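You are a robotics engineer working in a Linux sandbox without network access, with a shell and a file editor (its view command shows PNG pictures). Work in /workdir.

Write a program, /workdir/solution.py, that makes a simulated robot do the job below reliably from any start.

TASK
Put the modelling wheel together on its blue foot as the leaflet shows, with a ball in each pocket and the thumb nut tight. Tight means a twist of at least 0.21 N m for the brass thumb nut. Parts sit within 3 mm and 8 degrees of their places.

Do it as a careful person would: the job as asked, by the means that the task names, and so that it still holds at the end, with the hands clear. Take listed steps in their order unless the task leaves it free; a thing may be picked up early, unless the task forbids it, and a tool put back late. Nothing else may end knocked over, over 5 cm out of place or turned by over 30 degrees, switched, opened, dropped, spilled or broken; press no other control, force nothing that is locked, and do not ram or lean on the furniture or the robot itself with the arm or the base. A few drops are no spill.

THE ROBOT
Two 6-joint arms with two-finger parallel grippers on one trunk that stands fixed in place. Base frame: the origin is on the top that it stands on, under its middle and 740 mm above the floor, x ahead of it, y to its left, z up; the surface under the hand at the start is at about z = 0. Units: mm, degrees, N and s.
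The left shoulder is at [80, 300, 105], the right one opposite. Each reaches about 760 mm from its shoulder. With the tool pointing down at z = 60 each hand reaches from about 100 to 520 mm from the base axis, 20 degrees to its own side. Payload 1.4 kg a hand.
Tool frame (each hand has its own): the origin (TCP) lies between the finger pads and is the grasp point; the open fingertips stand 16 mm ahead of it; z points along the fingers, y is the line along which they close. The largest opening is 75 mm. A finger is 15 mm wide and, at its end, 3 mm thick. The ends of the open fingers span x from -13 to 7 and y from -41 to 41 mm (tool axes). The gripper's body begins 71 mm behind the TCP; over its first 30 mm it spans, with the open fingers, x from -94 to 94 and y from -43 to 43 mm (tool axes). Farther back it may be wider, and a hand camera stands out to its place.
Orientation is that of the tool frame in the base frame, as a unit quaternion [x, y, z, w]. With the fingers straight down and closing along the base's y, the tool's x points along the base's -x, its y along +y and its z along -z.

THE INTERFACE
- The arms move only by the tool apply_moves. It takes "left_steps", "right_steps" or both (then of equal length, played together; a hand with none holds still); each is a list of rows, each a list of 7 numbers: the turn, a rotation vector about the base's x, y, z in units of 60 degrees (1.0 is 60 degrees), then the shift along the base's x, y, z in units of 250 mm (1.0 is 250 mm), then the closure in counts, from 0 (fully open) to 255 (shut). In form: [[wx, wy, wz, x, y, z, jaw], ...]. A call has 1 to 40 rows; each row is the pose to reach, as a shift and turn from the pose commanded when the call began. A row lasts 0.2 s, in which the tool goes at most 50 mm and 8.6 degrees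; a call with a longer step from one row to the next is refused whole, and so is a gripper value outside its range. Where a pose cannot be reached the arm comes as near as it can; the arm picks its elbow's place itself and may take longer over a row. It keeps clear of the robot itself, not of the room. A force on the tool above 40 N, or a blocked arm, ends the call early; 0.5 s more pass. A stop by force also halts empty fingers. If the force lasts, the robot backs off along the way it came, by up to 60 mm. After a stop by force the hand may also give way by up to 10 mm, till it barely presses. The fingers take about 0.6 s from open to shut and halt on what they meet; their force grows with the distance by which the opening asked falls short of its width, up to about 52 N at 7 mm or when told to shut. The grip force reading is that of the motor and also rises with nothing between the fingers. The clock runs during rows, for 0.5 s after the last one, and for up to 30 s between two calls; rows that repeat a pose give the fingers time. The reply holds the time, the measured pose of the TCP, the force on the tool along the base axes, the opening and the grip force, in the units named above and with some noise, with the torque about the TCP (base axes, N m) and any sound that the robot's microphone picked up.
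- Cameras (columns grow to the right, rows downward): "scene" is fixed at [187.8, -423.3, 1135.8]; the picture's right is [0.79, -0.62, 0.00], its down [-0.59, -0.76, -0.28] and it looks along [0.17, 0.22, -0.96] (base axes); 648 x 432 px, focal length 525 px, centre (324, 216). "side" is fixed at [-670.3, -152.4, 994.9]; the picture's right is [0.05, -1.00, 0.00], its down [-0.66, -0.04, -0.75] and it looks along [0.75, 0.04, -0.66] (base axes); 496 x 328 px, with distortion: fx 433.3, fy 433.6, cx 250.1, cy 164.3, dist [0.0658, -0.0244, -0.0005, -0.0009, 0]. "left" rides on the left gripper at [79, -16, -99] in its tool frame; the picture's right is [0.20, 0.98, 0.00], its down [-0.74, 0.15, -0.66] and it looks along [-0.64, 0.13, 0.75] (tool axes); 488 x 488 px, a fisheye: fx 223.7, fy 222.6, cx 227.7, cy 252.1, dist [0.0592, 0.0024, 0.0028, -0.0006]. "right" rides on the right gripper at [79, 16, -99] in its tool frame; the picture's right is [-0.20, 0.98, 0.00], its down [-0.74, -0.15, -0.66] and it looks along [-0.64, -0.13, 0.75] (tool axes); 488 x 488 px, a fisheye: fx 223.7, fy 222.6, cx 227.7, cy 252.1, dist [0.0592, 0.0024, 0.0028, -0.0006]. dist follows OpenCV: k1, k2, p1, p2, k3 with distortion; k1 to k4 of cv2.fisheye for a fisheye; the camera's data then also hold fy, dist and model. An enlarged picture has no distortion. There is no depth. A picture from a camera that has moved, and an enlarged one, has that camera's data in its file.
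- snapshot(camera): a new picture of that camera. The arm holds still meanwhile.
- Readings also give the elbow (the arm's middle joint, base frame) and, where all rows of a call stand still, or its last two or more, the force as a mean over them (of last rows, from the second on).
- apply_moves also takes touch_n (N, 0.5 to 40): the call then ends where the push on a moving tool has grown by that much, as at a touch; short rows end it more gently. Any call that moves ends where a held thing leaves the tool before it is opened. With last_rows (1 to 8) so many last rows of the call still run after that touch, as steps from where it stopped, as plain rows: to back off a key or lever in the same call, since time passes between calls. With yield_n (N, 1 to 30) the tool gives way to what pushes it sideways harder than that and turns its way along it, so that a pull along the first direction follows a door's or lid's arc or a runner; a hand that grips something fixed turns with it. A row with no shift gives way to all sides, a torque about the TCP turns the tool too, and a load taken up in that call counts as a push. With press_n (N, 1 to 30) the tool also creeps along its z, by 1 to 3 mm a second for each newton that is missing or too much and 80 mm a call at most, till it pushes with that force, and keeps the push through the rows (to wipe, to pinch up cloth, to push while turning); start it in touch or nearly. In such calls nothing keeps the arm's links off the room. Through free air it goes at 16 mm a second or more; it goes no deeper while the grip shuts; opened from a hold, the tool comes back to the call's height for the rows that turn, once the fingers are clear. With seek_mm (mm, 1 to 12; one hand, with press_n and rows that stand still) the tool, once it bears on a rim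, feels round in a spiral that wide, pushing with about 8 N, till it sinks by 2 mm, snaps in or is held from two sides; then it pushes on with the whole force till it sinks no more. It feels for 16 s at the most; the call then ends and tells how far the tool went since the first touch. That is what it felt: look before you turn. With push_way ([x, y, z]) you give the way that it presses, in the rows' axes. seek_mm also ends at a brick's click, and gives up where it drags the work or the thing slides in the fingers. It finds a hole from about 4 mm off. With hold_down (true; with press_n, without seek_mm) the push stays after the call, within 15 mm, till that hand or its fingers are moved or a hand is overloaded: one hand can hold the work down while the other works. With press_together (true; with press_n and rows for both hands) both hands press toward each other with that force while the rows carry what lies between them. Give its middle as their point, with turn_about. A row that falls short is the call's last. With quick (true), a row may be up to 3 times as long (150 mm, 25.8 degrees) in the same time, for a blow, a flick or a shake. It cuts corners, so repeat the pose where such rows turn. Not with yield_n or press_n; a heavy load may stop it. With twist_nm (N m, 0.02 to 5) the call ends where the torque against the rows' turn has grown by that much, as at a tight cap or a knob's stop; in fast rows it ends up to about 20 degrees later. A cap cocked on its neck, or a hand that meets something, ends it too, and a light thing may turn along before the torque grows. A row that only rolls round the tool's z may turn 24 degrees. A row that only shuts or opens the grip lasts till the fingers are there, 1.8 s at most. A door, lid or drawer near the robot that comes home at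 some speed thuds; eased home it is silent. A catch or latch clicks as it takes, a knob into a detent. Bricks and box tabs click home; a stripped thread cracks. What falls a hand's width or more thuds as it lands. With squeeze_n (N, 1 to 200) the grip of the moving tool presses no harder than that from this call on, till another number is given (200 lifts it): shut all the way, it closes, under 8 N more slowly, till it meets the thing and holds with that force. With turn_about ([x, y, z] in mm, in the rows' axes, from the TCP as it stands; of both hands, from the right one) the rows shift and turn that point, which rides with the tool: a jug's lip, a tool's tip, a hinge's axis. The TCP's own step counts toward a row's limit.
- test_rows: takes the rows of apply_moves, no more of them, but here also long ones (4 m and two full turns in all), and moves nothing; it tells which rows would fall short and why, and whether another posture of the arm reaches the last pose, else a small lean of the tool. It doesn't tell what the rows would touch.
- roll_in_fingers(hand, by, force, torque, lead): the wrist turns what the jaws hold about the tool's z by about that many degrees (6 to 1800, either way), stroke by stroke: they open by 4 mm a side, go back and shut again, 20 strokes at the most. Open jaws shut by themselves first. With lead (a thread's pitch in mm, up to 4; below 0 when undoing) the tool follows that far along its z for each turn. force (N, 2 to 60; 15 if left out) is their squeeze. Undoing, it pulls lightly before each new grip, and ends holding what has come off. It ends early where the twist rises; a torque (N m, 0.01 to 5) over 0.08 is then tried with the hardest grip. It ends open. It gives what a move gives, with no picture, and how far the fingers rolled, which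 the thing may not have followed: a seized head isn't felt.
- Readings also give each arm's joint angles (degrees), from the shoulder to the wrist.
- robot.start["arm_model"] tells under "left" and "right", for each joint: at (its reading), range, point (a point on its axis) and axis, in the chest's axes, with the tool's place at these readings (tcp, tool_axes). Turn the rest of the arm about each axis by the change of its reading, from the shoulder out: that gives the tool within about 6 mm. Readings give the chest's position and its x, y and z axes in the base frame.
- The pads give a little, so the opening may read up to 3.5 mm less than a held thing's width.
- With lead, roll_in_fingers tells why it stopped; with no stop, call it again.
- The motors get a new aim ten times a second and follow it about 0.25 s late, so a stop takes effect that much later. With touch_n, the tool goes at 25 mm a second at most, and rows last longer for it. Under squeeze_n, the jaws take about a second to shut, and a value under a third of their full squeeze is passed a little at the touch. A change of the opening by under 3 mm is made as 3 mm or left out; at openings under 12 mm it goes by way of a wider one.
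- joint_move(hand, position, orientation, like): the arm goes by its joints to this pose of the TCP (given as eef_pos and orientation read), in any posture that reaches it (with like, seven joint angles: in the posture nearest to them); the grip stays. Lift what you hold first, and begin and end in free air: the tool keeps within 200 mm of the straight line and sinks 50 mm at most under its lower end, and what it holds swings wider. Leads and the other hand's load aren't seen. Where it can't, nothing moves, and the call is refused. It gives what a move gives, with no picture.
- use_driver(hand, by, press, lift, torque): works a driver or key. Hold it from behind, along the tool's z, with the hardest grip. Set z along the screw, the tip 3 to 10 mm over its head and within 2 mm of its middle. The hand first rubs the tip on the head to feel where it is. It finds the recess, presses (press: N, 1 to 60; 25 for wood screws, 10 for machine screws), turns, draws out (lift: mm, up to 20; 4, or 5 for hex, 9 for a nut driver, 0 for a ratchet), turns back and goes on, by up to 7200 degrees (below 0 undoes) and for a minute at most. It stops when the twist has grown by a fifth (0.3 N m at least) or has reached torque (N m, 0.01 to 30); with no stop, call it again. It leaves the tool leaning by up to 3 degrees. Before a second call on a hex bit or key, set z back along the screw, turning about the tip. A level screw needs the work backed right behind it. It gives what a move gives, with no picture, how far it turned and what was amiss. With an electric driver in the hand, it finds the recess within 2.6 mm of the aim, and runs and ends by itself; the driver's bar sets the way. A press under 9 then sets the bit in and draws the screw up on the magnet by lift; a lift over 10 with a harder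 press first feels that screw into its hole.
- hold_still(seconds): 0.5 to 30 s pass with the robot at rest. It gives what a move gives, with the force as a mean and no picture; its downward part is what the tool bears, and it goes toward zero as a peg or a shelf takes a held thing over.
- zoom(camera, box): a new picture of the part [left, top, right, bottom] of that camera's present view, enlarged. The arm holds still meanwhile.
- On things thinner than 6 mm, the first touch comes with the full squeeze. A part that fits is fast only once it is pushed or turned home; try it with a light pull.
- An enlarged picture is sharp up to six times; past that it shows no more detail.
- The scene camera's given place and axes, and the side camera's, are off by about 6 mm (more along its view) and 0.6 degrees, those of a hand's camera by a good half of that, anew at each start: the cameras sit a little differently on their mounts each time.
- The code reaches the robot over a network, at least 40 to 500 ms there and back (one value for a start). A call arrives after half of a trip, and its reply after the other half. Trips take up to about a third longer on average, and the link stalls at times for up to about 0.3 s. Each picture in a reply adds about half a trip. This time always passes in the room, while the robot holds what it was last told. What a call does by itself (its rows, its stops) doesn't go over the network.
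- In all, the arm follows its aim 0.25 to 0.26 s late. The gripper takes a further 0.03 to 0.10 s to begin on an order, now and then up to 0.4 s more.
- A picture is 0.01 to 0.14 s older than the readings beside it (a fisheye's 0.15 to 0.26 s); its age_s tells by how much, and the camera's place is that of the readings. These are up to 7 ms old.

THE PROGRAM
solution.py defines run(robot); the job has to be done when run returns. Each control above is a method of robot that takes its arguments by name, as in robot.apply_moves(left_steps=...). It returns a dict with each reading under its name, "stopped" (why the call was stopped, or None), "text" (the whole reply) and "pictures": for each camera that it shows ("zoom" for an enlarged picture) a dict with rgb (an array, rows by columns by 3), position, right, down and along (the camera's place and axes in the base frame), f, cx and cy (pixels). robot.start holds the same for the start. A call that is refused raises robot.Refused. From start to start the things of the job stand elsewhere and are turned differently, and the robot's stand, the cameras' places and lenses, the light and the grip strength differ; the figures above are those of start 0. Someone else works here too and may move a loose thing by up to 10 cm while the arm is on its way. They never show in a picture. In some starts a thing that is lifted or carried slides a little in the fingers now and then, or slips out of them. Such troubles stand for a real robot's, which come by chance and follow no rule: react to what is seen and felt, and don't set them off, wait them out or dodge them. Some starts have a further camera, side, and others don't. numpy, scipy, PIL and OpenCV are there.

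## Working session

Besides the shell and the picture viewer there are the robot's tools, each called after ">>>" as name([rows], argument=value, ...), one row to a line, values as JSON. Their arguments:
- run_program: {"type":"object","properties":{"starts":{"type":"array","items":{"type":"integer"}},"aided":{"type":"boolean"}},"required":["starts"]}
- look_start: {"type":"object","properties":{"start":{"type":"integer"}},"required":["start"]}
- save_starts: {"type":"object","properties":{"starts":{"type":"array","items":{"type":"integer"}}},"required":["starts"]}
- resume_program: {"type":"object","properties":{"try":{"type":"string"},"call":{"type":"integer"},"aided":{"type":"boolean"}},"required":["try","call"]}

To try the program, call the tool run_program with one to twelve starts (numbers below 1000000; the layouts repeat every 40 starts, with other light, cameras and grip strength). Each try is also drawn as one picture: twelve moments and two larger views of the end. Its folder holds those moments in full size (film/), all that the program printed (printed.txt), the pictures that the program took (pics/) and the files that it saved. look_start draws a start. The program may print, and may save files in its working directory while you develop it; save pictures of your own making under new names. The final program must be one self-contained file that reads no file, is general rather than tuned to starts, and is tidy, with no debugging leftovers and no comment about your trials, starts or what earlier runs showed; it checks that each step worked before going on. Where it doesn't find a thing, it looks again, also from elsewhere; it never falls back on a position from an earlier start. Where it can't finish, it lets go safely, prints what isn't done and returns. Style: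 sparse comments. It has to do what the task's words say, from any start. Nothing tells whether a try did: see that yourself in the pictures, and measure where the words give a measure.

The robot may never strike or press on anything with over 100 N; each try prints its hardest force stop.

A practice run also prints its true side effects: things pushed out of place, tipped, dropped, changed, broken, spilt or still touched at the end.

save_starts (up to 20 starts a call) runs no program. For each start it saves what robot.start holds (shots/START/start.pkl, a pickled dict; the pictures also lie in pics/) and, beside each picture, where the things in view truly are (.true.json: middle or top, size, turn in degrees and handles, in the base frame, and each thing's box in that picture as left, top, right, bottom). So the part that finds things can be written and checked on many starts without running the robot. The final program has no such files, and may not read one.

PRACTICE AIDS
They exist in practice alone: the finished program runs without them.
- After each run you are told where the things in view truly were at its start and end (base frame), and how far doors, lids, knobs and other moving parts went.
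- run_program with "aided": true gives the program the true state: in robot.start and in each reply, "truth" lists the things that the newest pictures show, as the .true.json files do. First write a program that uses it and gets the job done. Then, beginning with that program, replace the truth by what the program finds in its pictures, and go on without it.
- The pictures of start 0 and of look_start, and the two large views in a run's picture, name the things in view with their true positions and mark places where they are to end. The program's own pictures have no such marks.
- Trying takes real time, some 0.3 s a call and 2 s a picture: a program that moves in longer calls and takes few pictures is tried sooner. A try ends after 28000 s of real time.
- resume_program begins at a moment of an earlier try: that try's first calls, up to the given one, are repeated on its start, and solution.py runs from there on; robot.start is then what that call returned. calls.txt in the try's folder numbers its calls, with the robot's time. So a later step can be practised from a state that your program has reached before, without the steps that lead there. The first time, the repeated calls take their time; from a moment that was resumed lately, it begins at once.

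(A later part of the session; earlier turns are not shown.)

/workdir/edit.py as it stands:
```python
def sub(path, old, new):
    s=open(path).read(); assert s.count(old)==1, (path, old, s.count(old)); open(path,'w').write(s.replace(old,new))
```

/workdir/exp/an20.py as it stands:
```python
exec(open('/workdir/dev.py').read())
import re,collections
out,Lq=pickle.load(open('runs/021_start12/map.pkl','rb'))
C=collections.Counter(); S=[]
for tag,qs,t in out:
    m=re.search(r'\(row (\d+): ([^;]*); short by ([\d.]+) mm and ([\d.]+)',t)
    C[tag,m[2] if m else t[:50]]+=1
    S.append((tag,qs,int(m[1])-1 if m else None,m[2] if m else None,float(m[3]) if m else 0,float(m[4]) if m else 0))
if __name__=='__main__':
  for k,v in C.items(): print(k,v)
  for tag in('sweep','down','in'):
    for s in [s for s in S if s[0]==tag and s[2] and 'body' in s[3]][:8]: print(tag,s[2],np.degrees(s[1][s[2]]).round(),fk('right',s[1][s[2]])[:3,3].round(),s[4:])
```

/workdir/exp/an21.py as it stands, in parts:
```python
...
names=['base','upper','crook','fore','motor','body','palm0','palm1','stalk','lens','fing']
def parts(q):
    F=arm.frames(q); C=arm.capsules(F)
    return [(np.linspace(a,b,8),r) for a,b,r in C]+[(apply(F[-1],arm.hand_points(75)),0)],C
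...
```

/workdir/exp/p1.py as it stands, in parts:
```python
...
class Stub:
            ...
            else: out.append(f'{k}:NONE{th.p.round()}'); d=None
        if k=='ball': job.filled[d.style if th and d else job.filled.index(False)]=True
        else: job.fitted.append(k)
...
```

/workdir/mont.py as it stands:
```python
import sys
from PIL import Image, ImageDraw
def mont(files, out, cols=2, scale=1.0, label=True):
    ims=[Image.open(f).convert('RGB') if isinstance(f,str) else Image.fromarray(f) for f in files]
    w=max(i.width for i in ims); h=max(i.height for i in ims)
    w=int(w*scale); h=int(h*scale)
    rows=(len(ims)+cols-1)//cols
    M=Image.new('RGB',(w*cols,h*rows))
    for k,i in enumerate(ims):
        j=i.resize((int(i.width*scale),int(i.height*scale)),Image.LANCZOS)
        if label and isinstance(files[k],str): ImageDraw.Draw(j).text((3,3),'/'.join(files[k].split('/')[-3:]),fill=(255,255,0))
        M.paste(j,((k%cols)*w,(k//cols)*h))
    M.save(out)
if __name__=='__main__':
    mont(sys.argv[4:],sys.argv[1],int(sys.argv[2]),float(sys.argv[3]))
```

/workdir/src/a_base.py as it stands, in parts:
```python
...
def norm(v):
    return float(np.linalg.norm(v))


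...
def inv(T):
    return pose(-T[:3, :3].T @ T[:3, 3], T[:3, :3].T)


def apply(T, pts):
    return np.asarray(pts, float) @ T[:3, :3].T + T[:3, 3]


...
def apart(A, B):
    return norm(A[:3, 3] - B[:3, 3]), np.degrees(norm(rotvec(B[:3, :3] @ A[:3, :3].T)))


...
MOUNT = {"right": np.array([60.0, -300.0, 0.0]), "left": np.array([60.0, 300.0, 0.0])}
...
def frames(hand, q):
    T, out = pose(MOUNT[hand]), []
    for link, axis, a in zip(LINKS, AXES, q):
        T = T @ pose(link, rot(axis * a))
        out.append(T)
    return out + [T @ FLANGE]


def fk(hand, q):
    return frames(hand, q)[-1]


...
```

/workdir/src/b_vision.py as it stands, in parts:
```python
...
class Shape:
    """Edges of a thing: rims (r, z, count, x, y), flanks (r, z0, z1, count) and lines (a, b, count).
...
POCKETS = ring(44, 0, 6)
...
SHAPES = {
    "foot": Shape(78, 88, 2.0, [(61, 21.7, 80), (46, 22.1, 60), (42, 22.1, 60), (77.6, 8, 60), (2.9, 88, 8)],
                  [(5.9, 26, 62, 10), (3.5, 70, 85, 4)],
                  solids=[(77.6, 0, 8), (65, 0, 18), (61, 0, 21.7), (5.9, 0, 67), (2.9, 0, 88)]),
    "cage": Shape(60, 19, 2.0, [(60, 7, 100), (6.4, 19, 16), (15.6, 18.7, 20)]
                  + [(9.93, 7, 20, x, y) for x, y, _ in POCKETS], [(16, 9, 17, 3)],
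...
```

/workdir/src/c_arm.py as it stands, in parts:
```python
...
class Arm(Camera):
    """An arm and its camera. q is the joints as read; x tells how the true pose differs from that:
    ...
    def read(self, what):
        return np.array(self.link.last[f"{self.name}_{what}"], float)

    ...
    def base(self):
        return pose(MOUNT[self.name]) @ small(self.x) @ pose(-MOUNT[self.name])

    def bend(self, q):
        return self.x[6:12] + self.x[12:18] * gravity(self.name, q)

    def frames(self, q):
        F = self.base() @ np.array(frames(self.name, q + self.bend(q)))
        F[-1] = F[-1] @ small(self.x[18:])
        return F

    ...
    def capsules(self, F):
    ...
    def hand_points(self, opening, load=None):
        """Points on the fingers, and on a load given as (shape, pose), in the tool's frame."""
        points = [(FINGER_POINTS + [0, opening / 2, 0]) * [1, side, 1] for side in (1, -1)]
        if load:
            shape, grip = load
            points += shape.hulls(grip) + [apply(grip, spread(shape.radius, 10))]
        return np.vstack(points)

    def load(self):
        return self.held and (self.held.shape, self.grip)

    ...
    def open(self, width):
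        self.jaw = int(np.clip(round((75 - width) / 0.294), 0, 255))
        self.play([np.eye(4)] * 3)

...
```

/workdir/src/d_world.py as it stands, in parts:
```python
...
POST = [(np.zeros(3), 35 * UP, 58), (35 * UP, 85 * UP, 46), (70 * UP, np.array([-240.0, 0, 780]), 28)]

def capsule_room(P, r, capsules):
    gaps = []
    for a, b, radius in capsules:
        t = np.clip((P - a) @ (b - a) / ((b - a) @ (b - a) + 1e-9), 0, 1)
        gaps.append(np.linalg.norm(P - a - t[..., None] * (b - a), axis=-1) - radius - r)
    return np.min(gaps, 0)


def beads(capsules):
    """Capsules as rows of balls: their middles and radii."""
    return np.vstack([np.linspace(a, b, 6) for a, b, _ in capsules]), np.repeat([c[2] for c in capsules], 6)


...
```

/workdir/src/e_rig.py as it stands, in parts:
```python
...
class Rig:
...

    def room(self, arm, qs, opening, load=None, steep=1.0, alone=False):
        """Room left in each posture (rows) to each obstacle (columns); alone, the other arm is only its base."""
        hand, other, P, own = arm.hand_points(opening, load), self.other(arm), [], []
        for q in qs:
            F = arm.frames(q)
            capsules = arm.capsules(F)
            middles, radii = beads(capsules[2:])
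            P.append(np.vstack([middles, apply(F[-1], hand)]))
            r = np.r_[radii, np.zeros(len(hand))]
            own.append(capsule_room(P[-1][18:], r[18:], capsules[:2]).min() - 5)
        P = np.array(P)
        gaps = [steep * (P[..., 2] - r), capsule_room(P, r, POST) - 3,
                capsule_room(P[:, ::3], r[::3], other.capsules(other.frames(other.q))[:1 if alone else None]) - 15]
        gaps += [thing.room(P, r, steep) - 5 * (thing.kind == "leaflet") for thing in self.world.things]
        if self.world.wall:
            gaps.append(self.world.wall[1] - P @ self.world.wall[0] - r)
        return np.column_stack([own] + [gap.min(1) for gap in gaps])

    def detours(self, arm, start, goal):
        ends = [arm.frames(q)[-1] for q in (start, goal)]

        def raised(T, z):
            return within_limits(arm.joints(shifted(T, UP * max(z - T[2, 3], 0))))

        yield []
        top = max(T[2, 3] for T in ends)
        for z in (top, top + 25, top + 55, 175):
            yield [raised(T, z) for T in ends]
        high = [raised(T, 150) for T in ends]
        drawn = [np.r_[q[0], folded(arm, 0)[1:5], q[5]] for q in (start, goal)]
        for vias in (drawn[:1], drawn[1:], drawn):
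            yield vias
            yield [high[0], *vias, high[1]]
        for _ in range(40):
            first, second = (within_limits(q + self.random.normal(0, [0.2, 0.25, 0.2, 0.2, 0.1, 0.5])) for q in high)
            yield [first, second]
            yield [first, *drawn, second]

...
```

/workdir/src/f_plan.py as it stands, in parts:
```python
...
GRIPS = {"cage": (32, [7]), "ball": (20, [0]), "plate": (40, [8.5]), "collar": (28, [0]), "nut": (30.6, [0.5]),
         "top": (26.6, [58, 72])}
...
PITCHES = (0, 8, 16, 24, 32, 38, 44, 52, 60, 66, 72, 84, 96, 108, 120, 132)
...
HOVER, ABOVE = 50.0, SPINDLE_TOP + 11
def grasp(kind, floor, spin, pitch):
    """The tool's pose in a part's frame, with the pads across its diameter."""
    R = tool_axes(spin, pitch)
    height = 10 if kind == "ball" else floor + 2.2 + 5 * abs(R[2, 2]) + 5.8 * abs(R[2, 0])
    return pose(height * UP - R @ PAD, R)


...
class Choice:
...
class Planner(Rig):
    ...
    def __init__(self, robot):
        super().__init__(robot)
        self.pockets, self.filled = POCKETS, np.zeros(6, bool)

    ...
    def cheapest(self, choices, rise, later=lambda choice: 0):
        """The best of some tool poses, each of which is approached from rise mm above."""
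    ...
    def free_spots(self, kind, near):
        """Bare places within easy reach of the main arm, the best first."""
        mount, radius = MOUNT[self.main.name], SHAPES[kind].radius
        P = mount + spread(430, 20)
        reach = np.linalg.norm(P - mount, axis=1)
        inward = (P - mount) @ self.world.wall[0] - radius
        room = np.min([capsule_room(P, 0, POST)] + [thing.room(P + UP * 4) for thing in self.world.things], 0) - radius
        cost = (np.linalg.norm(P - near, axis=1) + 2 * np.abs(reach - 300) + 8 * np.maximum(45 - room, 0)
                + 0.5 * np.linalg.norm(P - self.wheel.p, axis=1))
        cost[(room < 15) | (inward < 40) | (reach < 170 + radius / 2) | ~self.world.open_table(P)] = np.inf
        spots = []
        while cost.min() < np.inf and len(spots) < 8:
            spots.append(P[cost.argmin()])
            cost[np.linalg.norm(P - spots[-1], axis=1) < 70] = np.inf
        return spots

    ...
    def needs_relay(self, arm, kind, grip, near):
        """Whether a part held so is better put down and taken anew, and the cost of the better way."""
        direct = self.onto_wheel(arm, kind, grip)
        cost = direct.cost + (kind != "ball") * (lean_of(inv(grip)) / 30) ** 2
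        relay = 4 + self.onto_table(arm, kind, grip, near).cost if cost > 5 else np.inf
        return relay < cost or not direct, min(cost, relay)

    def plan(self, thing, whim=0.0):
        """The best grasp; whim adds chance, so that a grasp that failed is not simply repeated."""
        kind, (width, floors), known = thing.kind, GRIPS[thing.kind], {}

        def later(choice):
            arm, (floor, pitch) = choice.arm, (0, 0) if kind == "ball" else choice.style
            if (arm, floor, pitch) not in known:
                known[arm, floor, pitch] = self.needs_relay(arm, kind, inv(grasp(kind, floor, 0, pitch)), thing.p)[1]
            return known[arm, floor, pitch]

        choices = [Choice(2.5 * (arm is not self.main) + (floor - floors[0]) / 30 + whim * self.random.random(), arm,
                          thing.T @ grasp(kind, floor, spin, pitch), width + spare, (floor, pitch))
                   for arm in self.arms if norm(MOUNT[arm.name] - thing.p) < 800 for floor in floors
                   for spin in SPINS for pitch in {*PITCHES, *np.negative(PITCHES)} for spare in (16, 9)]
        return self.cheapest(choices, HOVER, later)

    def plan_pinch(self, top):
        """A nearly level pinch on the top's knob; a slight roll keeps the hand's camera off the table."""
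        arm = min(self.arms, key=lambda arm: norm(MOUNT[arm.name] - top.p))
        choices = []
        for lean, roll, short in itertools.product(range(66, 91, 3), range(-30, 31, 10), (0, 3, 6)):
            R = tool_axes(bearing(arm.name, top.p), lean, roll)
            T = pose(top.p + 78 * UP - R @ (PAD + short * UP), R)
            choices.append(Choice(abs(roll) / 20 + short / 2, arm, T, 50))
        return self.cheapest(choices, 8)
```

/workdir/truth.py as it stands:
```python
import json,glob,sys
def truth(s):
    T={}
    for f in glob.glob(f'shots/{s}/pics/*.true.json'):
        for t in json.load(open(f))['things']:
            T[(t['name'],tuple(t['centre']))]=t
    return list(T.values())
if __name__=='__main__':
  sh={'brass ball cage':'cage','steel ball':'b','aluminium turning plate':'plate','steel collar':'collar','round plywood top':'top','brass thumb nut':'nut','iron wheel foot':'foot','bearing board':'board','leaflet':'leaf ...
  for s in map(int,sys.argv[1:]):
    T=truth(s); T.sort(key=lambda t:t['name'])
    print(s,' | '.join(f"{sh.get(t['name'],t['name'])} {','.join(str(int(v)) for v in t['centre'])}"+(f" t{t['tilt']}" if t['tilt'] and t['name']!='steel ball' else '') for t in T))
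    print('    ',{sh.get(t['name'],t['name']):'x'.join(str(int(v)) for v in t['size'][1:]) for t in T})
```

```bash
cd /workdir && cat > exp/an22.py <<'EOF'
import sys; sys.argv=sys.argv[:1]
exec(open('/workdir/exp/an21.py').read())
def cloud(q,w=75):
    F=arm.frames(q); C=arm.capsules(F); m,r=beads(C[4:]); h=apply(F[-1],arm.hand_points(w))
    return np.vstack([m,h]),np.r_[r,np.zeros(len(h))],C
for W in (75,36):
  D=[]
  for t,q in B:
    P,r,C=cloud(q,W)
    m,rr=beads(C[1:4])
    if min(capsule_room(P,r,POST).min(),capsule_room(m,rr,POST).min())>8: D.append((P,r,C,q,t))
  def box(P,r,x):
    g=[]
    for m in MOUNT.values():
        d=np.abs(P-m-[x[0],0,0])-x[1:4]
        g.append(np.linalg.norm(np.maximum(d,0),axis=-1)+np.minimum(d.max(-1),0)-r)
    return np.min(g)
  def res(x): return np.array([min(box(P,r,x),capsule_room(P,r,[(*C[0][:2],x[4]),(*C[1][:2],x[5])]).min()) for P,r,C,*_ in D])
  s=least_squares(res,[0,38,100,65,46,36],loss='cauchy',f_scale=3)
  e=res(s.x); print(W,len(D),s.x,np.percentile(e,[0,5,25,50,75,95,100]).round())
for (P,r,C,q,t),v in zip(D,e):
    if v>9: print(t,round(v),np.degrees(q).round(),fk('right',q)[:3,3].round())
EOF
python3 exp/an22.py
```

```text
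75 306 [ -0.14  38.21 104.77  67.4   47.84  34.23] [-24.  -9.  -2.  -0.   2.   7. 142.]
36 383 [-30.16  74.1  112.91  84.93  57.67  34.78] [-31. -12.  -5.   2.   9. 106. 148.]
sweep 91 [ 77.   7.  34. -57. -17. -45.] [111.  11.  11.]
sweep 85 [ 86.  22.   3. -24.   0. -13.] [94. 17. 60.]
sweep 124 [ 95.  13.  -9. -20. -14. -39.] [ 12.  61. 166.]
sweep 125 [100. -14.  19. -33.  17.  30.] [ 39. -16. 168.]
sweep 106 [ 90.  13.  -3. -28. -44. -65.] [-26.  80. 163.]
sweep 50 [ 81.   9.  31. -32.  -2.  13.] [ 79. -93.  23.]
sweep 130 [ 93.  -9.  13. -12. -26. -73.] [ 14. -53. 165.]
sweep 75 [ 82.  11.  25. -45.  -5. -26.] [107.   2.  26.]
sweep 115 [ 88.  15.   4. -20.  -2. -70.] [108.  27.  95.]
sweep 93 [ 92.  11.  -1.  -8.   1. -23.] [ 72. -26. 142.]
sweep 110 [ 79.  12.  23. -39.  -7. -58.] [136.  -4.  28.]
sweep 65 [ 87.  26.  -2. -22. -24. -94.] [56. 81. 55.]
sweep 13 [ 77.  44. -26. -49. -18. -27.] [151. 237.  48.]
sweep 46 [ 90.  25.   2. -32.  -5. -41.] [73. 66. 44.]
sweep 25 [  90.   41.  -12.  -16.  -44. -107.] [-23. 103.  22.]
sweep 39 [ 83.  19.  20. -63. -31. -50.] [ 51. 104.  19.]
sweep 130 [ 97.  -8.  18. -20.  18.  59.] [ 43. -44. 139.]
sweep 37 [ 89. -10.  46. -44.  10.  48.] [ 60. -82.  27.]
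sweep 109 [ 85.   4.  20. -41. -14. -37.] [76. 25. 85.]
sweep 16 [ 81. -29.  62. -82.  -5.  -4.] [ 93. -20.  61.]
sweep 106 [ 82.   8.  14. -38. -30. -61.] [59. 53. 93.]
sweep 122 [ 94.  -6.  12. -28.   4.  11.] [ 44. -11. 159.]
sweep 105 [ 79.  -3.  36. -68. -32. -37.] [62. 56. 79.]
sweep 77 [ 84.  23.   3. -27.   0.   3.] [91. 25. 52.]
sweep 48 [ 84.  35. -11. -14.  -1.   5.] [87. 34. 46.]
sweep 136 [ 90.  16. -13.  -6. -17. -81.] [ 52.  44. 160.]
sweep 48 [ 89. -15.  59. -74.  27.  38.] [115. -42.  15.]
sweep 53 [ 83.   2.  35. -34.  -1.  26.] [ 62. -89.  32.]
sweep 86 [ 78.  11.  26. -38.   1.  25.] [ 97. -35.  26.]
sweep 111 [ 69.   4.  43. -71. -40. -56.] [97. 26. 16.]
sweep 105 [ 78.   7.  30. -38.   1.  51.] [ 85. -37.  26.]
sweep 38 [ 87.  28.   6. -40. -26. -77.] [49. 96. 10.]
sweep 72 [ 84.  22.  11. -37.  -1. -14.] [102.  29.  24.]
sweep 42 [ 87. -13.  35. -38.  -4. -13.] [ 72. -65.  84.]
sweep 99 [ 95.  -8.  26. -25.   4.  30.] [ 32. -74. 106.]
sweep 91 [ 90.   5.   4.  -9.  -0. -25.] [ 77. -45. 149.]
sweep 85 [ 94.  -1.   6. -11.   0.   4.] [ 39. -57. 165.]
sweep 76 [ 82.  30.  -5. -13.  -1.   5.] [97.  6. 59.]
sweep 80 [ 81.  21.  16. -17.  -2.   6.] [ 84. -79.  42.]
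sweep 109 [ 91. -10.  19. -37.  -4.  -8.] [ 48.  -2. 151.]
sweep 61 [ 80.   9.  30. -46.   1.  10.] [105. -28.  16.]
sweep 45 [ 84.  33.   3. -15.   9. -23.] [131. -28.  27.]
sweep 112 [ 74.   4.  32. -58. -33. -55.] [93. 37. 44.]
sweep 10 [ 85.  38. -12. -27.  11.  82.] [ 83. 129.  14.]
sweep 145 [ 97.  -7.  13. -21.  15.  42.] [ 41. -30. 162.]
sweep 135 [ 91.  16.  -2.  -9.   7. -57.] [112.   1. 127.]
sweep 64 [ 81.  30.   4. -26.  -2.  13.] [94. 15. 17.]
sweep 22 [ 91.  32.  -4. -29.   3.  68.] [19. 93. 25.]
sweep 77 [ 81.  26.   9. -18.  -1.   3.] [ 98. -46.  33.]
sweep 90 [101.  -8.  19. -14.   5.  55.] [ -4. -86. 137.]
sweep 86 [ 98. -19.  41. -63.  31.  31.] [ 82.  11. 118.]
sweep 76 [ 81.  23.   9. -33.  -4.  88.] [62. 65. 29.]
sweep 40 [103. -22.  43. -40.  15.  37.] [ 27. -86.  80.]
sweep 121 [101. -15.  21. -34.  24.  38.] [ 50. -15. 166.]
sweep 31 [ 92. -16.  38. -34.   1.   7.] [ 51. -96.  80.]
down 29 [ 93. -24.  59. -73.  23.  26.] [ 92. -35.  48.]
down 31 [ 80. -24.  58. -83. -12. -10.] [87. -2. 65.]
down 29 [ 95. -26.  45. -40. -29. -51.] [-10. -89.  91.]
down 10 [ 90.  38. -11. -26.  -8.  81.] [ -4. 116.  22.]
down 125 [ 87.  -7.  16. -27. -17. -44.] [ 54. -19. 145.]
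down 130 [ 90.  15.   3. -12.   9. -51.] [121. -15. 110.]
down 83 [ 98. -18.  25. -31.   6.  12.] [ 32. -57. 148.]
down 29 [ 92.  28.   1. -34.  -7. -55.] [60. 85. 26.]
down 89 [ 91.   2.  16. -54. -20. -24.] [ 13.  87. 140.]
down 98 [ 90.   4.  11. -45. -26. -36.] [  9.  78. 144.]
down 37 [ 97.  31.  -5. -29. -19. -83.] [ -6. 103.  29.]
down 52 [ 84.  -5.  36. -46.   5.  21.] [ 87. -43.  47.]
down 63 [ 82.  12.  30. -28.   9. -32.] [ 136. -104.   25.]
down 62 [ 85.  15.  18. -51. -16. -40.] [73. 71. 36.]
down 53 [ 96. -21.  32. -32.   2.   6.] [ 38. -79. 126.]
down 86 [ 91.   6.   3.  -9.   0. -19.] [ 67. -42. 148.]
down 91 [ 83.  22.  17. -19.  13. -32.] [148. -76.  40.]
down 73 [ 84.  25.  12. -22.  10. -35.] [144. -37.  29.]
down 66 [ 82.   2.  36. -56.   6.  17.] [106.  -9.  24.]
down 45 [ 85.  -9.  45. -30. -43. -99.] [ -6. -98.  47.]
down 63 [ 89.  23.   3. -29.  -2. -36.] [89. 42. 51.]
down 22 [ 86.  39. -16. -14. -23.  68.] [-13.  93.  64.]
down 121 [ 96.  19. -14. -13.  -3. -21.] [ 34.  44. 149.]
down 85 [ 81.  22.  17. -29.   9. -42.] [158. -36.  17.]
down 35 [ 95. -15.  50. -48.  22.  58.] [ 67. -80.  27.]
down 60 [ 91.  24.  -0. -30. -17. -69.] [43. 86. 59.]
down 104 [ 91.   1.  17. -50. -11. -17.] [ 37.  69. 129.]
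down 71 [ 94.  26.  -3. -19.  20. -79.] [132.  68.  87.]
down 148 [ 89.   7.   4. -19.  -8. -46.] [ 77.   5. 133.]
down 41 [ 91.  31.  -2. -30. -41. -88.] [-19. 101.  40.]
in 10 [ 31. -36.  44.  -9.   6.  82.] [ 145. -221.   98.]
in 12 [-59.  28.  48. -23. -26.  18.] [ 166. -311.   15.]
in 11 [ 55.  33.  38. -16.  15. -10.] [ 150. -258.   16.]
in 12 [ 59.   2.  52. -28.  19. -33.] [ 173. -262.   21.]
in 9 [ 23. -32.  51. -20. -30. -89.] [ 164. -207.   64.]
in 9 [-18. -35.  43.  -8.  -1.  70.] [ 171. -289.  107.]
in 9 [ 53. -32.  51. -25.  -6. -42.] [ 145. -205.   62.]
in 9 [ 60.   9.  33. -12.   4.  -7.] [ 139. -203.   61.]
in 10 [ 21. -35.  43.  -9.   4.  67.] [ 152. -233.  105.]
in 10 [  21.  -28.   47.   -8.  -26. -114.] [ 157. -224.   75.]
in 9 [-13. -15.  37.  -5. -10.  30.] [ 165. -273.  112.]
```

```bash
cd /workdir && ls runs/018_start12/ck* && cat > exp/ck.py <<'EOF'
import io,zlib
def loadck(path,n):
    class U(pickle.Unpickler):
        def persistent_load(self,s):
            return globals()[s[1:]] if s[0]=='c' else Stub(n%20) if s=='r' else SHAPES[s[1:]] if s[0]=='s' else np.zeros(eval(s[1:]),np.uint8)
    return U(io.BytesIO(zlib.decompress(open(path,'rb').read()))).load()
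EOF
cat > exp/an22.py <<'EOF'
import sys; sys.argv=sys.argv[:1]
exec(open('/workdir/exp/an21.py').read()); exec(open('/workdir/exp/ck.py').read())
X=loadck(sorted(glob.glob('runs/018_start12/ck*'))[-1],12).arms[0].x
def cloud(q,w=75):
    F=arm.frames(q); C=arm.capsules(F); m,r=beads(C[4:]); h=apply(F[-1],arm.hand_points(w))
    return np.vstack([m,h]),np.r_[r,np.zeros(len(h))],C
X2=X.copy(); X2[:6]=0
for x in (X,X2,0*X):
  D=[]; arm.x=x
  for t,q in B:
    P,r,C=cloud(q)
    m,rr=beads(C[1:4])
    if min(capsule_room(P,r,POST).min(),capsule_room(m,rr,POST).min())>12: D.append((P,r,C,q,t))
  def box(P,r,x):
    g=[]
    for m in MOUNT.values():
        d=np.abs(P-m-[x[0],0,0])-x[1:4]
        g.append(np.linalg.norm(np.maximum(d,0),axis=-1)+np.minimum(d.max(-1),0)-r)
    return np.min(g)
  def res(x): return np.array([min(box(P,r,x),capsule_room(P,r,[(*C[0][:2],x[4]),(*C[1][:2],x[5])]).min()) for P,r,C,*_ in D])
  s=least_squares(res,[0,38,100,65,46,36],loss='cauchy',f_scale=3)
  e=res(s.x); print(len(D),s.x,np.percentile(e,[0,5,25,50,75,95,100]).round())
for (P,r,C,q,t),v in zip(D,e):
    if v>8: print(t,round(v),np.degrees(q).round(),fk('right',q)[:3,3].round())
EOF
python3 exp/an22.py
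```

```text
runs/018_start12/ck_16.pkl
runs/018_start12/ck_55.pkl
304 [ 25.77  13.41 106.68  67.66  41.33  32.19] [-25. -11.  -3.   0.   4.  13. 137.]
305 [ 37.44   0.31 116.75 104.64  40.75  31.17] [-24. -10.  -2.  -0.   3.  13. 122.]
300 [ -5.57  43.61 105.25  67.38  47.84  34.22] [-24.  -9.  -2.  -0.   2.   7. 135.]
sweep 8 [ 91.  43. -15. -18.   8. -41.] [108.  74.  14.]
sweep 135 [ 90.  16. -13.  -6. -17. -81.] [ 52.  44. 160.]
down 11 [ 78. -26.  66. -79.  11.  13.] [135. -59.  21.]
in 8 [  7.   1.  46. -31.   6. -20.] [ 193. -314.   12.]
in 13 [ 10.   7.  47. -27.  12. -21.] [ 167. -333.   14.]
in 10 [ 46.  -3.  43. -28.   3. -12.] [ 170. -211.   30.]
```

```bash
cd /workdir; cat > exp/an23.py <<'EOF'
import sys; sys.argv=sys.argv[:1]
exec(open('/workdir/exp/an21.py').read())
LC=L.capsules(L.frames(Lq)); print(np.degrees(Lq))
G=collections.defaultdict(list)
for tag,qs,i,why,mm,dg in S:
    if i is None or i<6 or 'other' not in why: continue
    step=apart(fk('right',qs[i]),fk('right',qs[i-1]))[0]
    if step>30: continue
    q=qs[i]+(qs[i-1]-qs[i])*min(mm/step,2); P,C=parts(q)
    d,n,k=min((capsule_room(p,r,[c]).min(),n,names[k]) for n,(p,r) in zip(names[1:],P[1:]) for k,c in enumerate(LC))
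    G[n,k].append(d)
for k,v in sorted(G.items()): print(k,len(v),np.percentile(v,[0,25,50,75,100]).round())
EOF
python3 exp/an23.py
```

```text
[100.07 -13.04  17.59 -12.55  -0.28  -0.07]
('fing', 'base') 1 [22. 22. 22. 22. 22.]
('fing', 'upper') 3 [ 6.  8. 11. 12. 12.]
('motor', 'crook') 14 [-1.  7.  8.  9. 11.]
('motor', 'upper') 12 [ 1.  2.  4.  6. 11.]
('palm0', 'upper') 3 [ 5.  7.  8. 11. 14.]
```

```bash
cd /workdir && cat > ed1.py <<'EOF'
from edit import sub
sub('src/d_world.py','''

def capsule_room(P, r, capsules):''','''
PLINTH = Shape(112, 68, 1, corners=list(itertools.product((-38, 38), (-105, 105), (-1, 68))))


def capsule_room(P, r, capsules):''')
s=open('src/d_world.py').read().replace('28)]\n\nPLINTH','28)]\nPLINTH'); open('src/d_world.py','w').write(s)
sub('src/d_world.py','''def beads(capsules):''','''def trunk_room(P, r=0.0):
    """Room left to the camera post and the arms' plinths."""
    return np.min([capsule_room(P, r, POST)] + [PLINTH.room(P - mount, r) for mount in MOUNT.values()], 0)


def beads(capsules):''')
sub('src/c_arm.py','''    def frames(self, q):
        F = self.base()''','''    def frames_as_read(self, q):
        return np.array(frames(self.name, q))

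    def frames(self, q):
        F = self.base()''')
sub('src/c_arm.py','''self.base() @ np.array(frames(self.name, q + self.bend(q)))''','''self.base() @ self.frames_as_read(q + self.bend(q))''')
s=open('src/e_rig.py').read()
a=s.index('    def room(self, arm, qs'); b=s.index('    def detours')
s=s[:a]+'''    def room(self, arm, qs, opening, load=None, steep=1.0, alone=False):
        """Room left in each posture (rows) to each obstacle (columns); alone, the other arm is only its base.
        The robot keeps clear of itself by its readings, so its own parts count both as read and as they are."""
        hand, other, body = arm.hand_points(opening, load), self.other(arm), []
        for chain in (Arm.frames_as_read, Arm.frames):
            P, own, neighbour = [], [], other.capsules(chain(other, other.q))[:1 if alone else None]
            for F in (chain(arm, q) for q in qs):
                capsules = arm.capsules(F)
                middles, radii = beads(capsules[2:])
                P.append(np.vstack([middles, apply(F[-1], hand)]))
                r = np.r_[radii, np.zeros(len(hand))]
                own.append(capsule_room(P[-1][18:], r[18:], capsules[:2]).min() - 5)
            P = np.array(P)
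            body.append([own, trunk_room(P, r).min(1) - 2, capsule_room(P[:, 2::3], r[2::3], neighbour).min(1) - 15])
        gaps = [steep * (P[..., 2] - r)]
        gaps += [thing.room(P, r, steep) - 5 * (thing.kind == "leaflet") for thing in self.world.things]
        if self.world.wall:
            gaps.append(self.world.wall[1] - P @ self.world.wall[0] - r)
        return np.column_stack([*np.min(body, 0)] + [gap.min(1) for gap in gaps])

'''+s[b:]
open('src/e_rig.py','w').write(s)
sub('src/f_plan.py','[capsule_room(P, 0, POST)] + [thing.room','[trunk_room(P)] + [thing.room')
sub('src/f_plan.py','''self.pockets, self.filled = POCKETS, np.zeros(6, bool)''','''self.pockets, self.filled, self.failed = POCKETS, np.zeros(6, bool), []''')
s=open('src/f_plan.py').read()
a=s.index('    def plan(self'); b=s.index('    def plan_pinch')
s=s[:a]+'''    def plan(self, thing):
        """The best grasp, unlike those that have failed on this thing."""
        kind, (width, floors), known = thing.kind, GRIPS[thing.kind], {}

        def later(choice):
            arm, (floor, pitch) = choice.arm, (0, 0) if kind == "ball" else choice.style
            if (arm, floor, pitch) not in known:
                known[arm, floor, pitch] = self.needs_relay(arm, kind, inv(grasp(kind, floor, 0, pitch)), thing.p)[1]
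            return known[arm, floor, pitch]

        choices = [Choice(2.5 * (arm is not self.main) + (floor - floors[0]) / 30, arm,
                          thing.T @ grasp(kind, floor, spin, pitch), width + spare, (floor, pitch))
                   for arm in self.arms if norm(MOUNT[arm.name] - thing.p) < 800 for floor in floors
                   for spin in SPINS for pitch in {*PITCHES, *np.negative(PITCHES)} for spare in (16, 9)]
        for choice, failed in itertools.product(choices, self.failed):
            mm, degrees = apart(choice.T, failed.T)
            choice.cost += (choice.arm is failed.arm and mm < 45) * (0.7 + 1.2 * np.exp(-(degrees / 35) ** 2))
        return self.cheapest(choices, HOVER, later)

'''+s[b:]
open('src/f_plan.py','w').write(s)
EOF
python3 ed1.py && sed -i 's/job.filled.index(False)/job.filled.argmin()/' exp/p1.py && (python3 exp/p1.py 0 1 2 3 4 5 6 7 8 9 > tmp/a.txt & python3 exp/p1.py 10 11 12 13 14 15 16 17 18 19 > tmp/b.txt; wait; cat tmp/a.txt tmp/b.txt | sed 's/ba://g')
```

```text
0 ca:r8/0.4/0.0 r8/0.3/0.2 r16/0.4/0.3 r16/1.1/0.9 r-8/1.2/1.2 r16/2.0/1.9 r-24/3.2/2.0 pl:r24/1.4/0.4 co:r24/5.7/0.4 nu:r8/0.1/0.0 to:r52/7.7/2.4 26s
1 ca:r8/0.1/0.0 r8/0.0/0.0 r8/0.5/0.5 r8/0.6/0.6 r-16/5.8/1.5 r16/1.7/1.6 r24/2.4/2.0 pl:r8/0.1/0.0 co:r16/0.5/0.1 nu:r8/0.1/0.0 to:r24/1.4/0.4 23s
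2 ca:r8/0.4/0.0 r8/0.2/0.2 r0/0.7/0.3 r16/1.0/0.9 r-8/1.2/1.2 r24/2.2/1.9 r16/2.2/2.0 pl:r8/0.1/0.0 co:r8/0.1/0.0 nu:r16/0.5/0.1 to:r72/14.5/4.9 21s
3 ca:r8/0.2/0.0 r8/0.3/0.3 r32/1.3/0.5 r-8/0.9/0.9 r16/1.4/1.3 r-8/2.1/1.8 r16/2.1/2.0 pl:r8/0.1/0.0 co:r8/0.1/0.0 nu:r32/6.9/0.8 to:r72/13.7/4.8 25s
4 ca:r16/0.5/0.1 r8/0.2/0.2 r8/0.2/0.2 r16/1.4/1.0 r16/1.2/1.1 r32/2.7/1.9 r44/3.6/2.0 pl:r8/0.1/0.0 co:r8/0.1/0.0 nu:r8/0.1/0.0 to:r32/2.6/0.8 22s
5 ca:r8/0.1/0.0 r8/0.1/0.0 r8/0.5/0.5 r8/0.6/0.6 r-8/1.9/1.5 r8/1.6/1.6 r-8/2.1/2.0 pl:r16/0.5/0.1 co:r8/0.3/0.0 nu:r8/0.1/0.0 to:r44/5.4/1.6 23s
6 ca:r16/0.5/0.1 r8/0.2/0.2 r8/0.2/0.2 r16/1.1/1.0 r8/1.1/1.1 r44/3.6/1.9 r44/4.5/2.0 pl:r8/0.1/0.0 co:r38/3.9/1.1 nu:r8/0.1/0.0 to:r24/1.4/0.4 24s
7 ca:r32/2.6/0.8 r8/0.1/0.1 r-8/0.3/0.3 r8/0.8/0.8 r32/2.9/1.3 l8/4.5/2.0 r44/3.6/2.0 pl:r8/0.1/0.0 co:l-8/6.6/inf nut:NONE[239. 240.   0.] to:r24/1.4/0.4 27s
8 ca:r8/0.1/0.0 r8/0.2/0.1 r-8/0.3/0.2 r8/0.9/0.9 r8/1.2/1.2 r8/1.9/1.9 r24/2.4/2.0 pl:r8/0.1/0.0 co:r8/0.1/0.0 nu:r8/0.1/0.0 to:r32/2.7/0.8 21s
9 ca:r16/0.5/0.1 r8/0.2/0.2 r8/0.2/0.2 r8/1.0/1.0 r16/1.5/1.1 r8/1.9/1.9 r38/3.1/2.0 pl:r8/0.1/0.0 co:r8/0.1/0.0 nu:r32/3.5/0.8 to:r24/1.4/0.4 22s
10 ca:r32/2.7/0.8 r8/0.2/0.2 r8/0.4/0.3 r16/1.0/0.9 r8/1.2/1.2 r-8/1.9/1.9 r8/2.0/2.0 pl:r16/0.5/0.1 co:r8/0.1/0.0 nu:r16/0.5/0.1 to:r52/7.7/2.4 23s
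11 ca:r8/0.2/0.0 r8/0.3/0.3 r-8/0.6/0.5 r8/0.9/0.9 r-8/1.3/1.3 r8/1.8/1.8 r8/2.1/2.0 pl:r16/0.5/0.1 co:r16/0.5/0.1 nu:r16/0.5/0.1 to:r60/10.5/3.2 23s
12 ca:r16/0.5/0.1 r8/0.2/0.2 r-8/0.2/0.2 r24/1.4/1.0 r8/1.2/1.1 r32/3.2/1.9 l-8/6.6/5.0 pl:r8/0.1/0.0 co:r24/1.4/0.4 nu:r8/0.1/0.0 to:r66/12.4/4.0 25s
13 ca:r16/0.6/0.1 r8/0.2/0.2 r8/0.2/0.2 r8/1.0/1.0 r8/1.1/1.1 r16/2.1/1.9 r38/3.1/2.0 pl:r8/0.1/0.0 co:r8/0.1/0.0 nu:r38/3.9/1.1 to:r16/0.5/0.1 24s
14 ca:r16/0.8/0.1 r8/0.2/0.2 r8/0.2/0.2 r8/1.0/1.0 r38/5.6/1.1 r8/1.9/1.9 r16/2.1/2.0 pl:r8/0.1/0.0 co:r8/0.1/0.0 nu:r8/0.1/0.0 to:r16/0.5/0.1 23s
15 ca:r44/7.0/1.6 r8/0.3/0.2 r8/0.4/0.2 r16/1.1/1.0 r24/1.7/1.1 r24/2.3/1.9 r32/2.7/2.0 pl:r8/0.1/0.0 co:r8/0.1/0.0 nu:r8/0.1/0.0 to:r24/1.4/0.4 23s
16 ca:r16/0.5/0.1 r8/0.2/0.2 r8/0.2/0.2 r0/1.9/1.0 r8/1.1/1.1 r-8/6.8/1.9 r-8/5.0/2.0 pl:r8/0.1/0.0 co:r44/5.4/1.6 nu:r8/0.1/0.0 to:r16/0.5/0.1 28s
17 ca:r24/7.6/0.4 r8/0.4/0.3 r8/0.6/0.5 r0/1.9/0.9 r24/1.7/1.3 r8/1.8/1.8 r16/2.2/2.0 pl:r8/0.4/0.0 co:r8/0.3/0.0 nu:r8/0.1/0.0 top:NONE[ 824. -384.    0.] 23s
18 ca:r16/0.7/0.1 r16/0.6/0.2 r8/0.2/0.2 r8/1.0/1.0 r8/1.1/1.1 r16/2.1/1.9 r38/3.1/2.0 pl:r8/0.1/0.0 co:r8/0.1/0.0 nu:r38/3.9/1.1 to:r24/1.4/0.4 23s
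19 ca:r8/0.4/0.0 r8/0.3/0.2 r8/0.3/0.3 r-8/1.3/0.9 r8/1.2/1.2 r16/2.0/1.9 r8/2.0/2.0 pl:r8/0.1/0.0 co:r16/0.5/0.1 nu:r38/3.9/1.1 to:r66/12.3/4.0 23s
```

```bash
cd /workdir && python3 truth.py 7 16 | cut -c1-600; grep -n "PLAN\|TROUBLE\|calib" runs/018_start7/log.txt | cut -c1-200 | sed -n '10,30p'; python3 mont.py tmp/m.png 2 1.0 shots/7/pics/*scene.png runs/018_start7/film/11*.png shots/16/pics/*scene.png runs/018_start16/film/11*.png; ls runs/018_start7/ck*
```

```text
7 plate 246,-421,12 | board 368,172,13 | cage 415,135,24 | nut 239,240,14 t90 | foot 280,-80,44 | leaf 644,-35,133 | top 566,-392,48 | b 469,231,24 | b 195,102,10 | b 255,312,10 | b 487,43,10 | b 227,44,10 | b 322,-220,10 | collar 313,317,5
     {'plate': '136x24', 'board': '235x26', 'cage': '117x19', 'nut': '31x12', 'foot': '156x88', 'leaf': '193x265', 'top': '180x95', 'b': '20x20', 'collar': '28x9'}
16 plate 409,-365,12 | board 376,56,13 | cage 359,62,24 | nut 171,110,6 | foot 280,-180,44 | leaf 622,-86,133 | top 297,-655,48 | b 247,64,10 | b 177,-16,10 | b 463,-64,10 | b 392,-230,10 | b 442,-166,10 | b 419,-72,10 | collar 352,267,5
     {'plate': '136x24', 'board': '235x26', 'cage': '117x19', 'nut': '31x12', 'foot': '156x88', 'leaf': '193x265', 'top': '180x95', 'b': '20x20', 'collar': '28x9'}
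221:[187] PLAN plate [ 234.8 -422.5    0. ] right 0.08 (8.5, 8) 56 [-33.   -5.2  40.7 -44.2   1.   -0.2] cpu 1.24
255:[215] PLAN collar [298.7 313.    0. ] left 6.57 (0, np.int64(-8)) 44 [ 13.8  10.9  28.7 -39.1   4.5 -31.2] cpu 3.82
273:[232] PLAN collar [140.   0.   0.] right 0.08 (0, 8) 44 [ 73.3  15.3  19.8 -44.3  -0.3   1.3] cpu 1.37
304:[258] PLAN nut [236.2 239.5  15.7] left 14.24 (0.5, np.int64(-52)) 46.6 [-37.4 -49.9  68.  -54.2 -23.9 -36.8] cpu 3.6
312:[265] TROUBLE the fingers met something over the nut
320:[272] PLAN nut [235.1 238.3  15.3] left 11.09 (0.5, np.int64(-44)) 46.6 [-52.6 -55.8  71.6 -50.6 -37.4 -49.7] cpu 4.4
325:[276] TROUBLE the nut is not where it was
333:[287] PLAN nut [236.1 238.5  15.6] left 10.31 (0.5, np.int64(-52)) 46.6 [-41.4 -50.8  68.  -51.9 -26.2 -40.9] cpu 4.43
339:[292] TROUBLE the fingers met something over the nut
347:[299] PLAN nut [235.6 238.6  15.5] left 11.22 (0.5, np.int64(-44)) 46.6 [-52.7 -55.8  71.5 -50.4 -37.4 -49.7] cpu 4.0
352:[303] TROUBLE the nut is not where it was
366:[375] PLAN nut [232.7 236.1  14.9] left 12.09 (0.5, np.int64(-52)) 46.6 [-43.1 -50.3  68.1 -51.8 -27.5 -42.9] cpu 4.51
374:[382] TROUBLE the fingers met something over the nut
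382:[389] PLAN nut [232.8 237.7  15.3] left 11.88 (0.5, np.int64(-52)) 46.6 [-41.7 -50.3  67.9 -51.8 -26.6 -41.8] cpu 4.32
389:[395] TROUBLE the fingers met something over the nut
397:[402] PLAN nut [232.5 237.7  15.3] left 12.37 (0.5, np.int64(-44)) 46.6 [-52.9 -55.5  71.5 -50.4 -37.5 -50.1] cpu 4.57
402:[406] TROUBLE the nut is not where it was
416:[479] PLAN nut [231.7 237.8  14.1] left 11.77 (0.5, np.int64(-52)) 46.6 [-42.5 -50.6  68.4 -51.8 -27.3 -42.6] cpu 4.33
425:[487] TROUBLE the fingers met something over the nut
433:[494] PLAN nut [232.2 237.6  15.5] left 11.62 (0.5, np.int64(-52)) 46.6 [-41.8 -50.4  67.9 -51.7 -26.7 -41.9] cpu 4.26
440:[500] TROUBLE the fingers met something over the nut
runs/018_start7/ck_17.pkl
runs/018_start7/ck_187.pkl
runs/018_start7/ck_215.pkl
runs/018_start7/ck_258.pkl
runs/018_start7/ck_59.pkl
```

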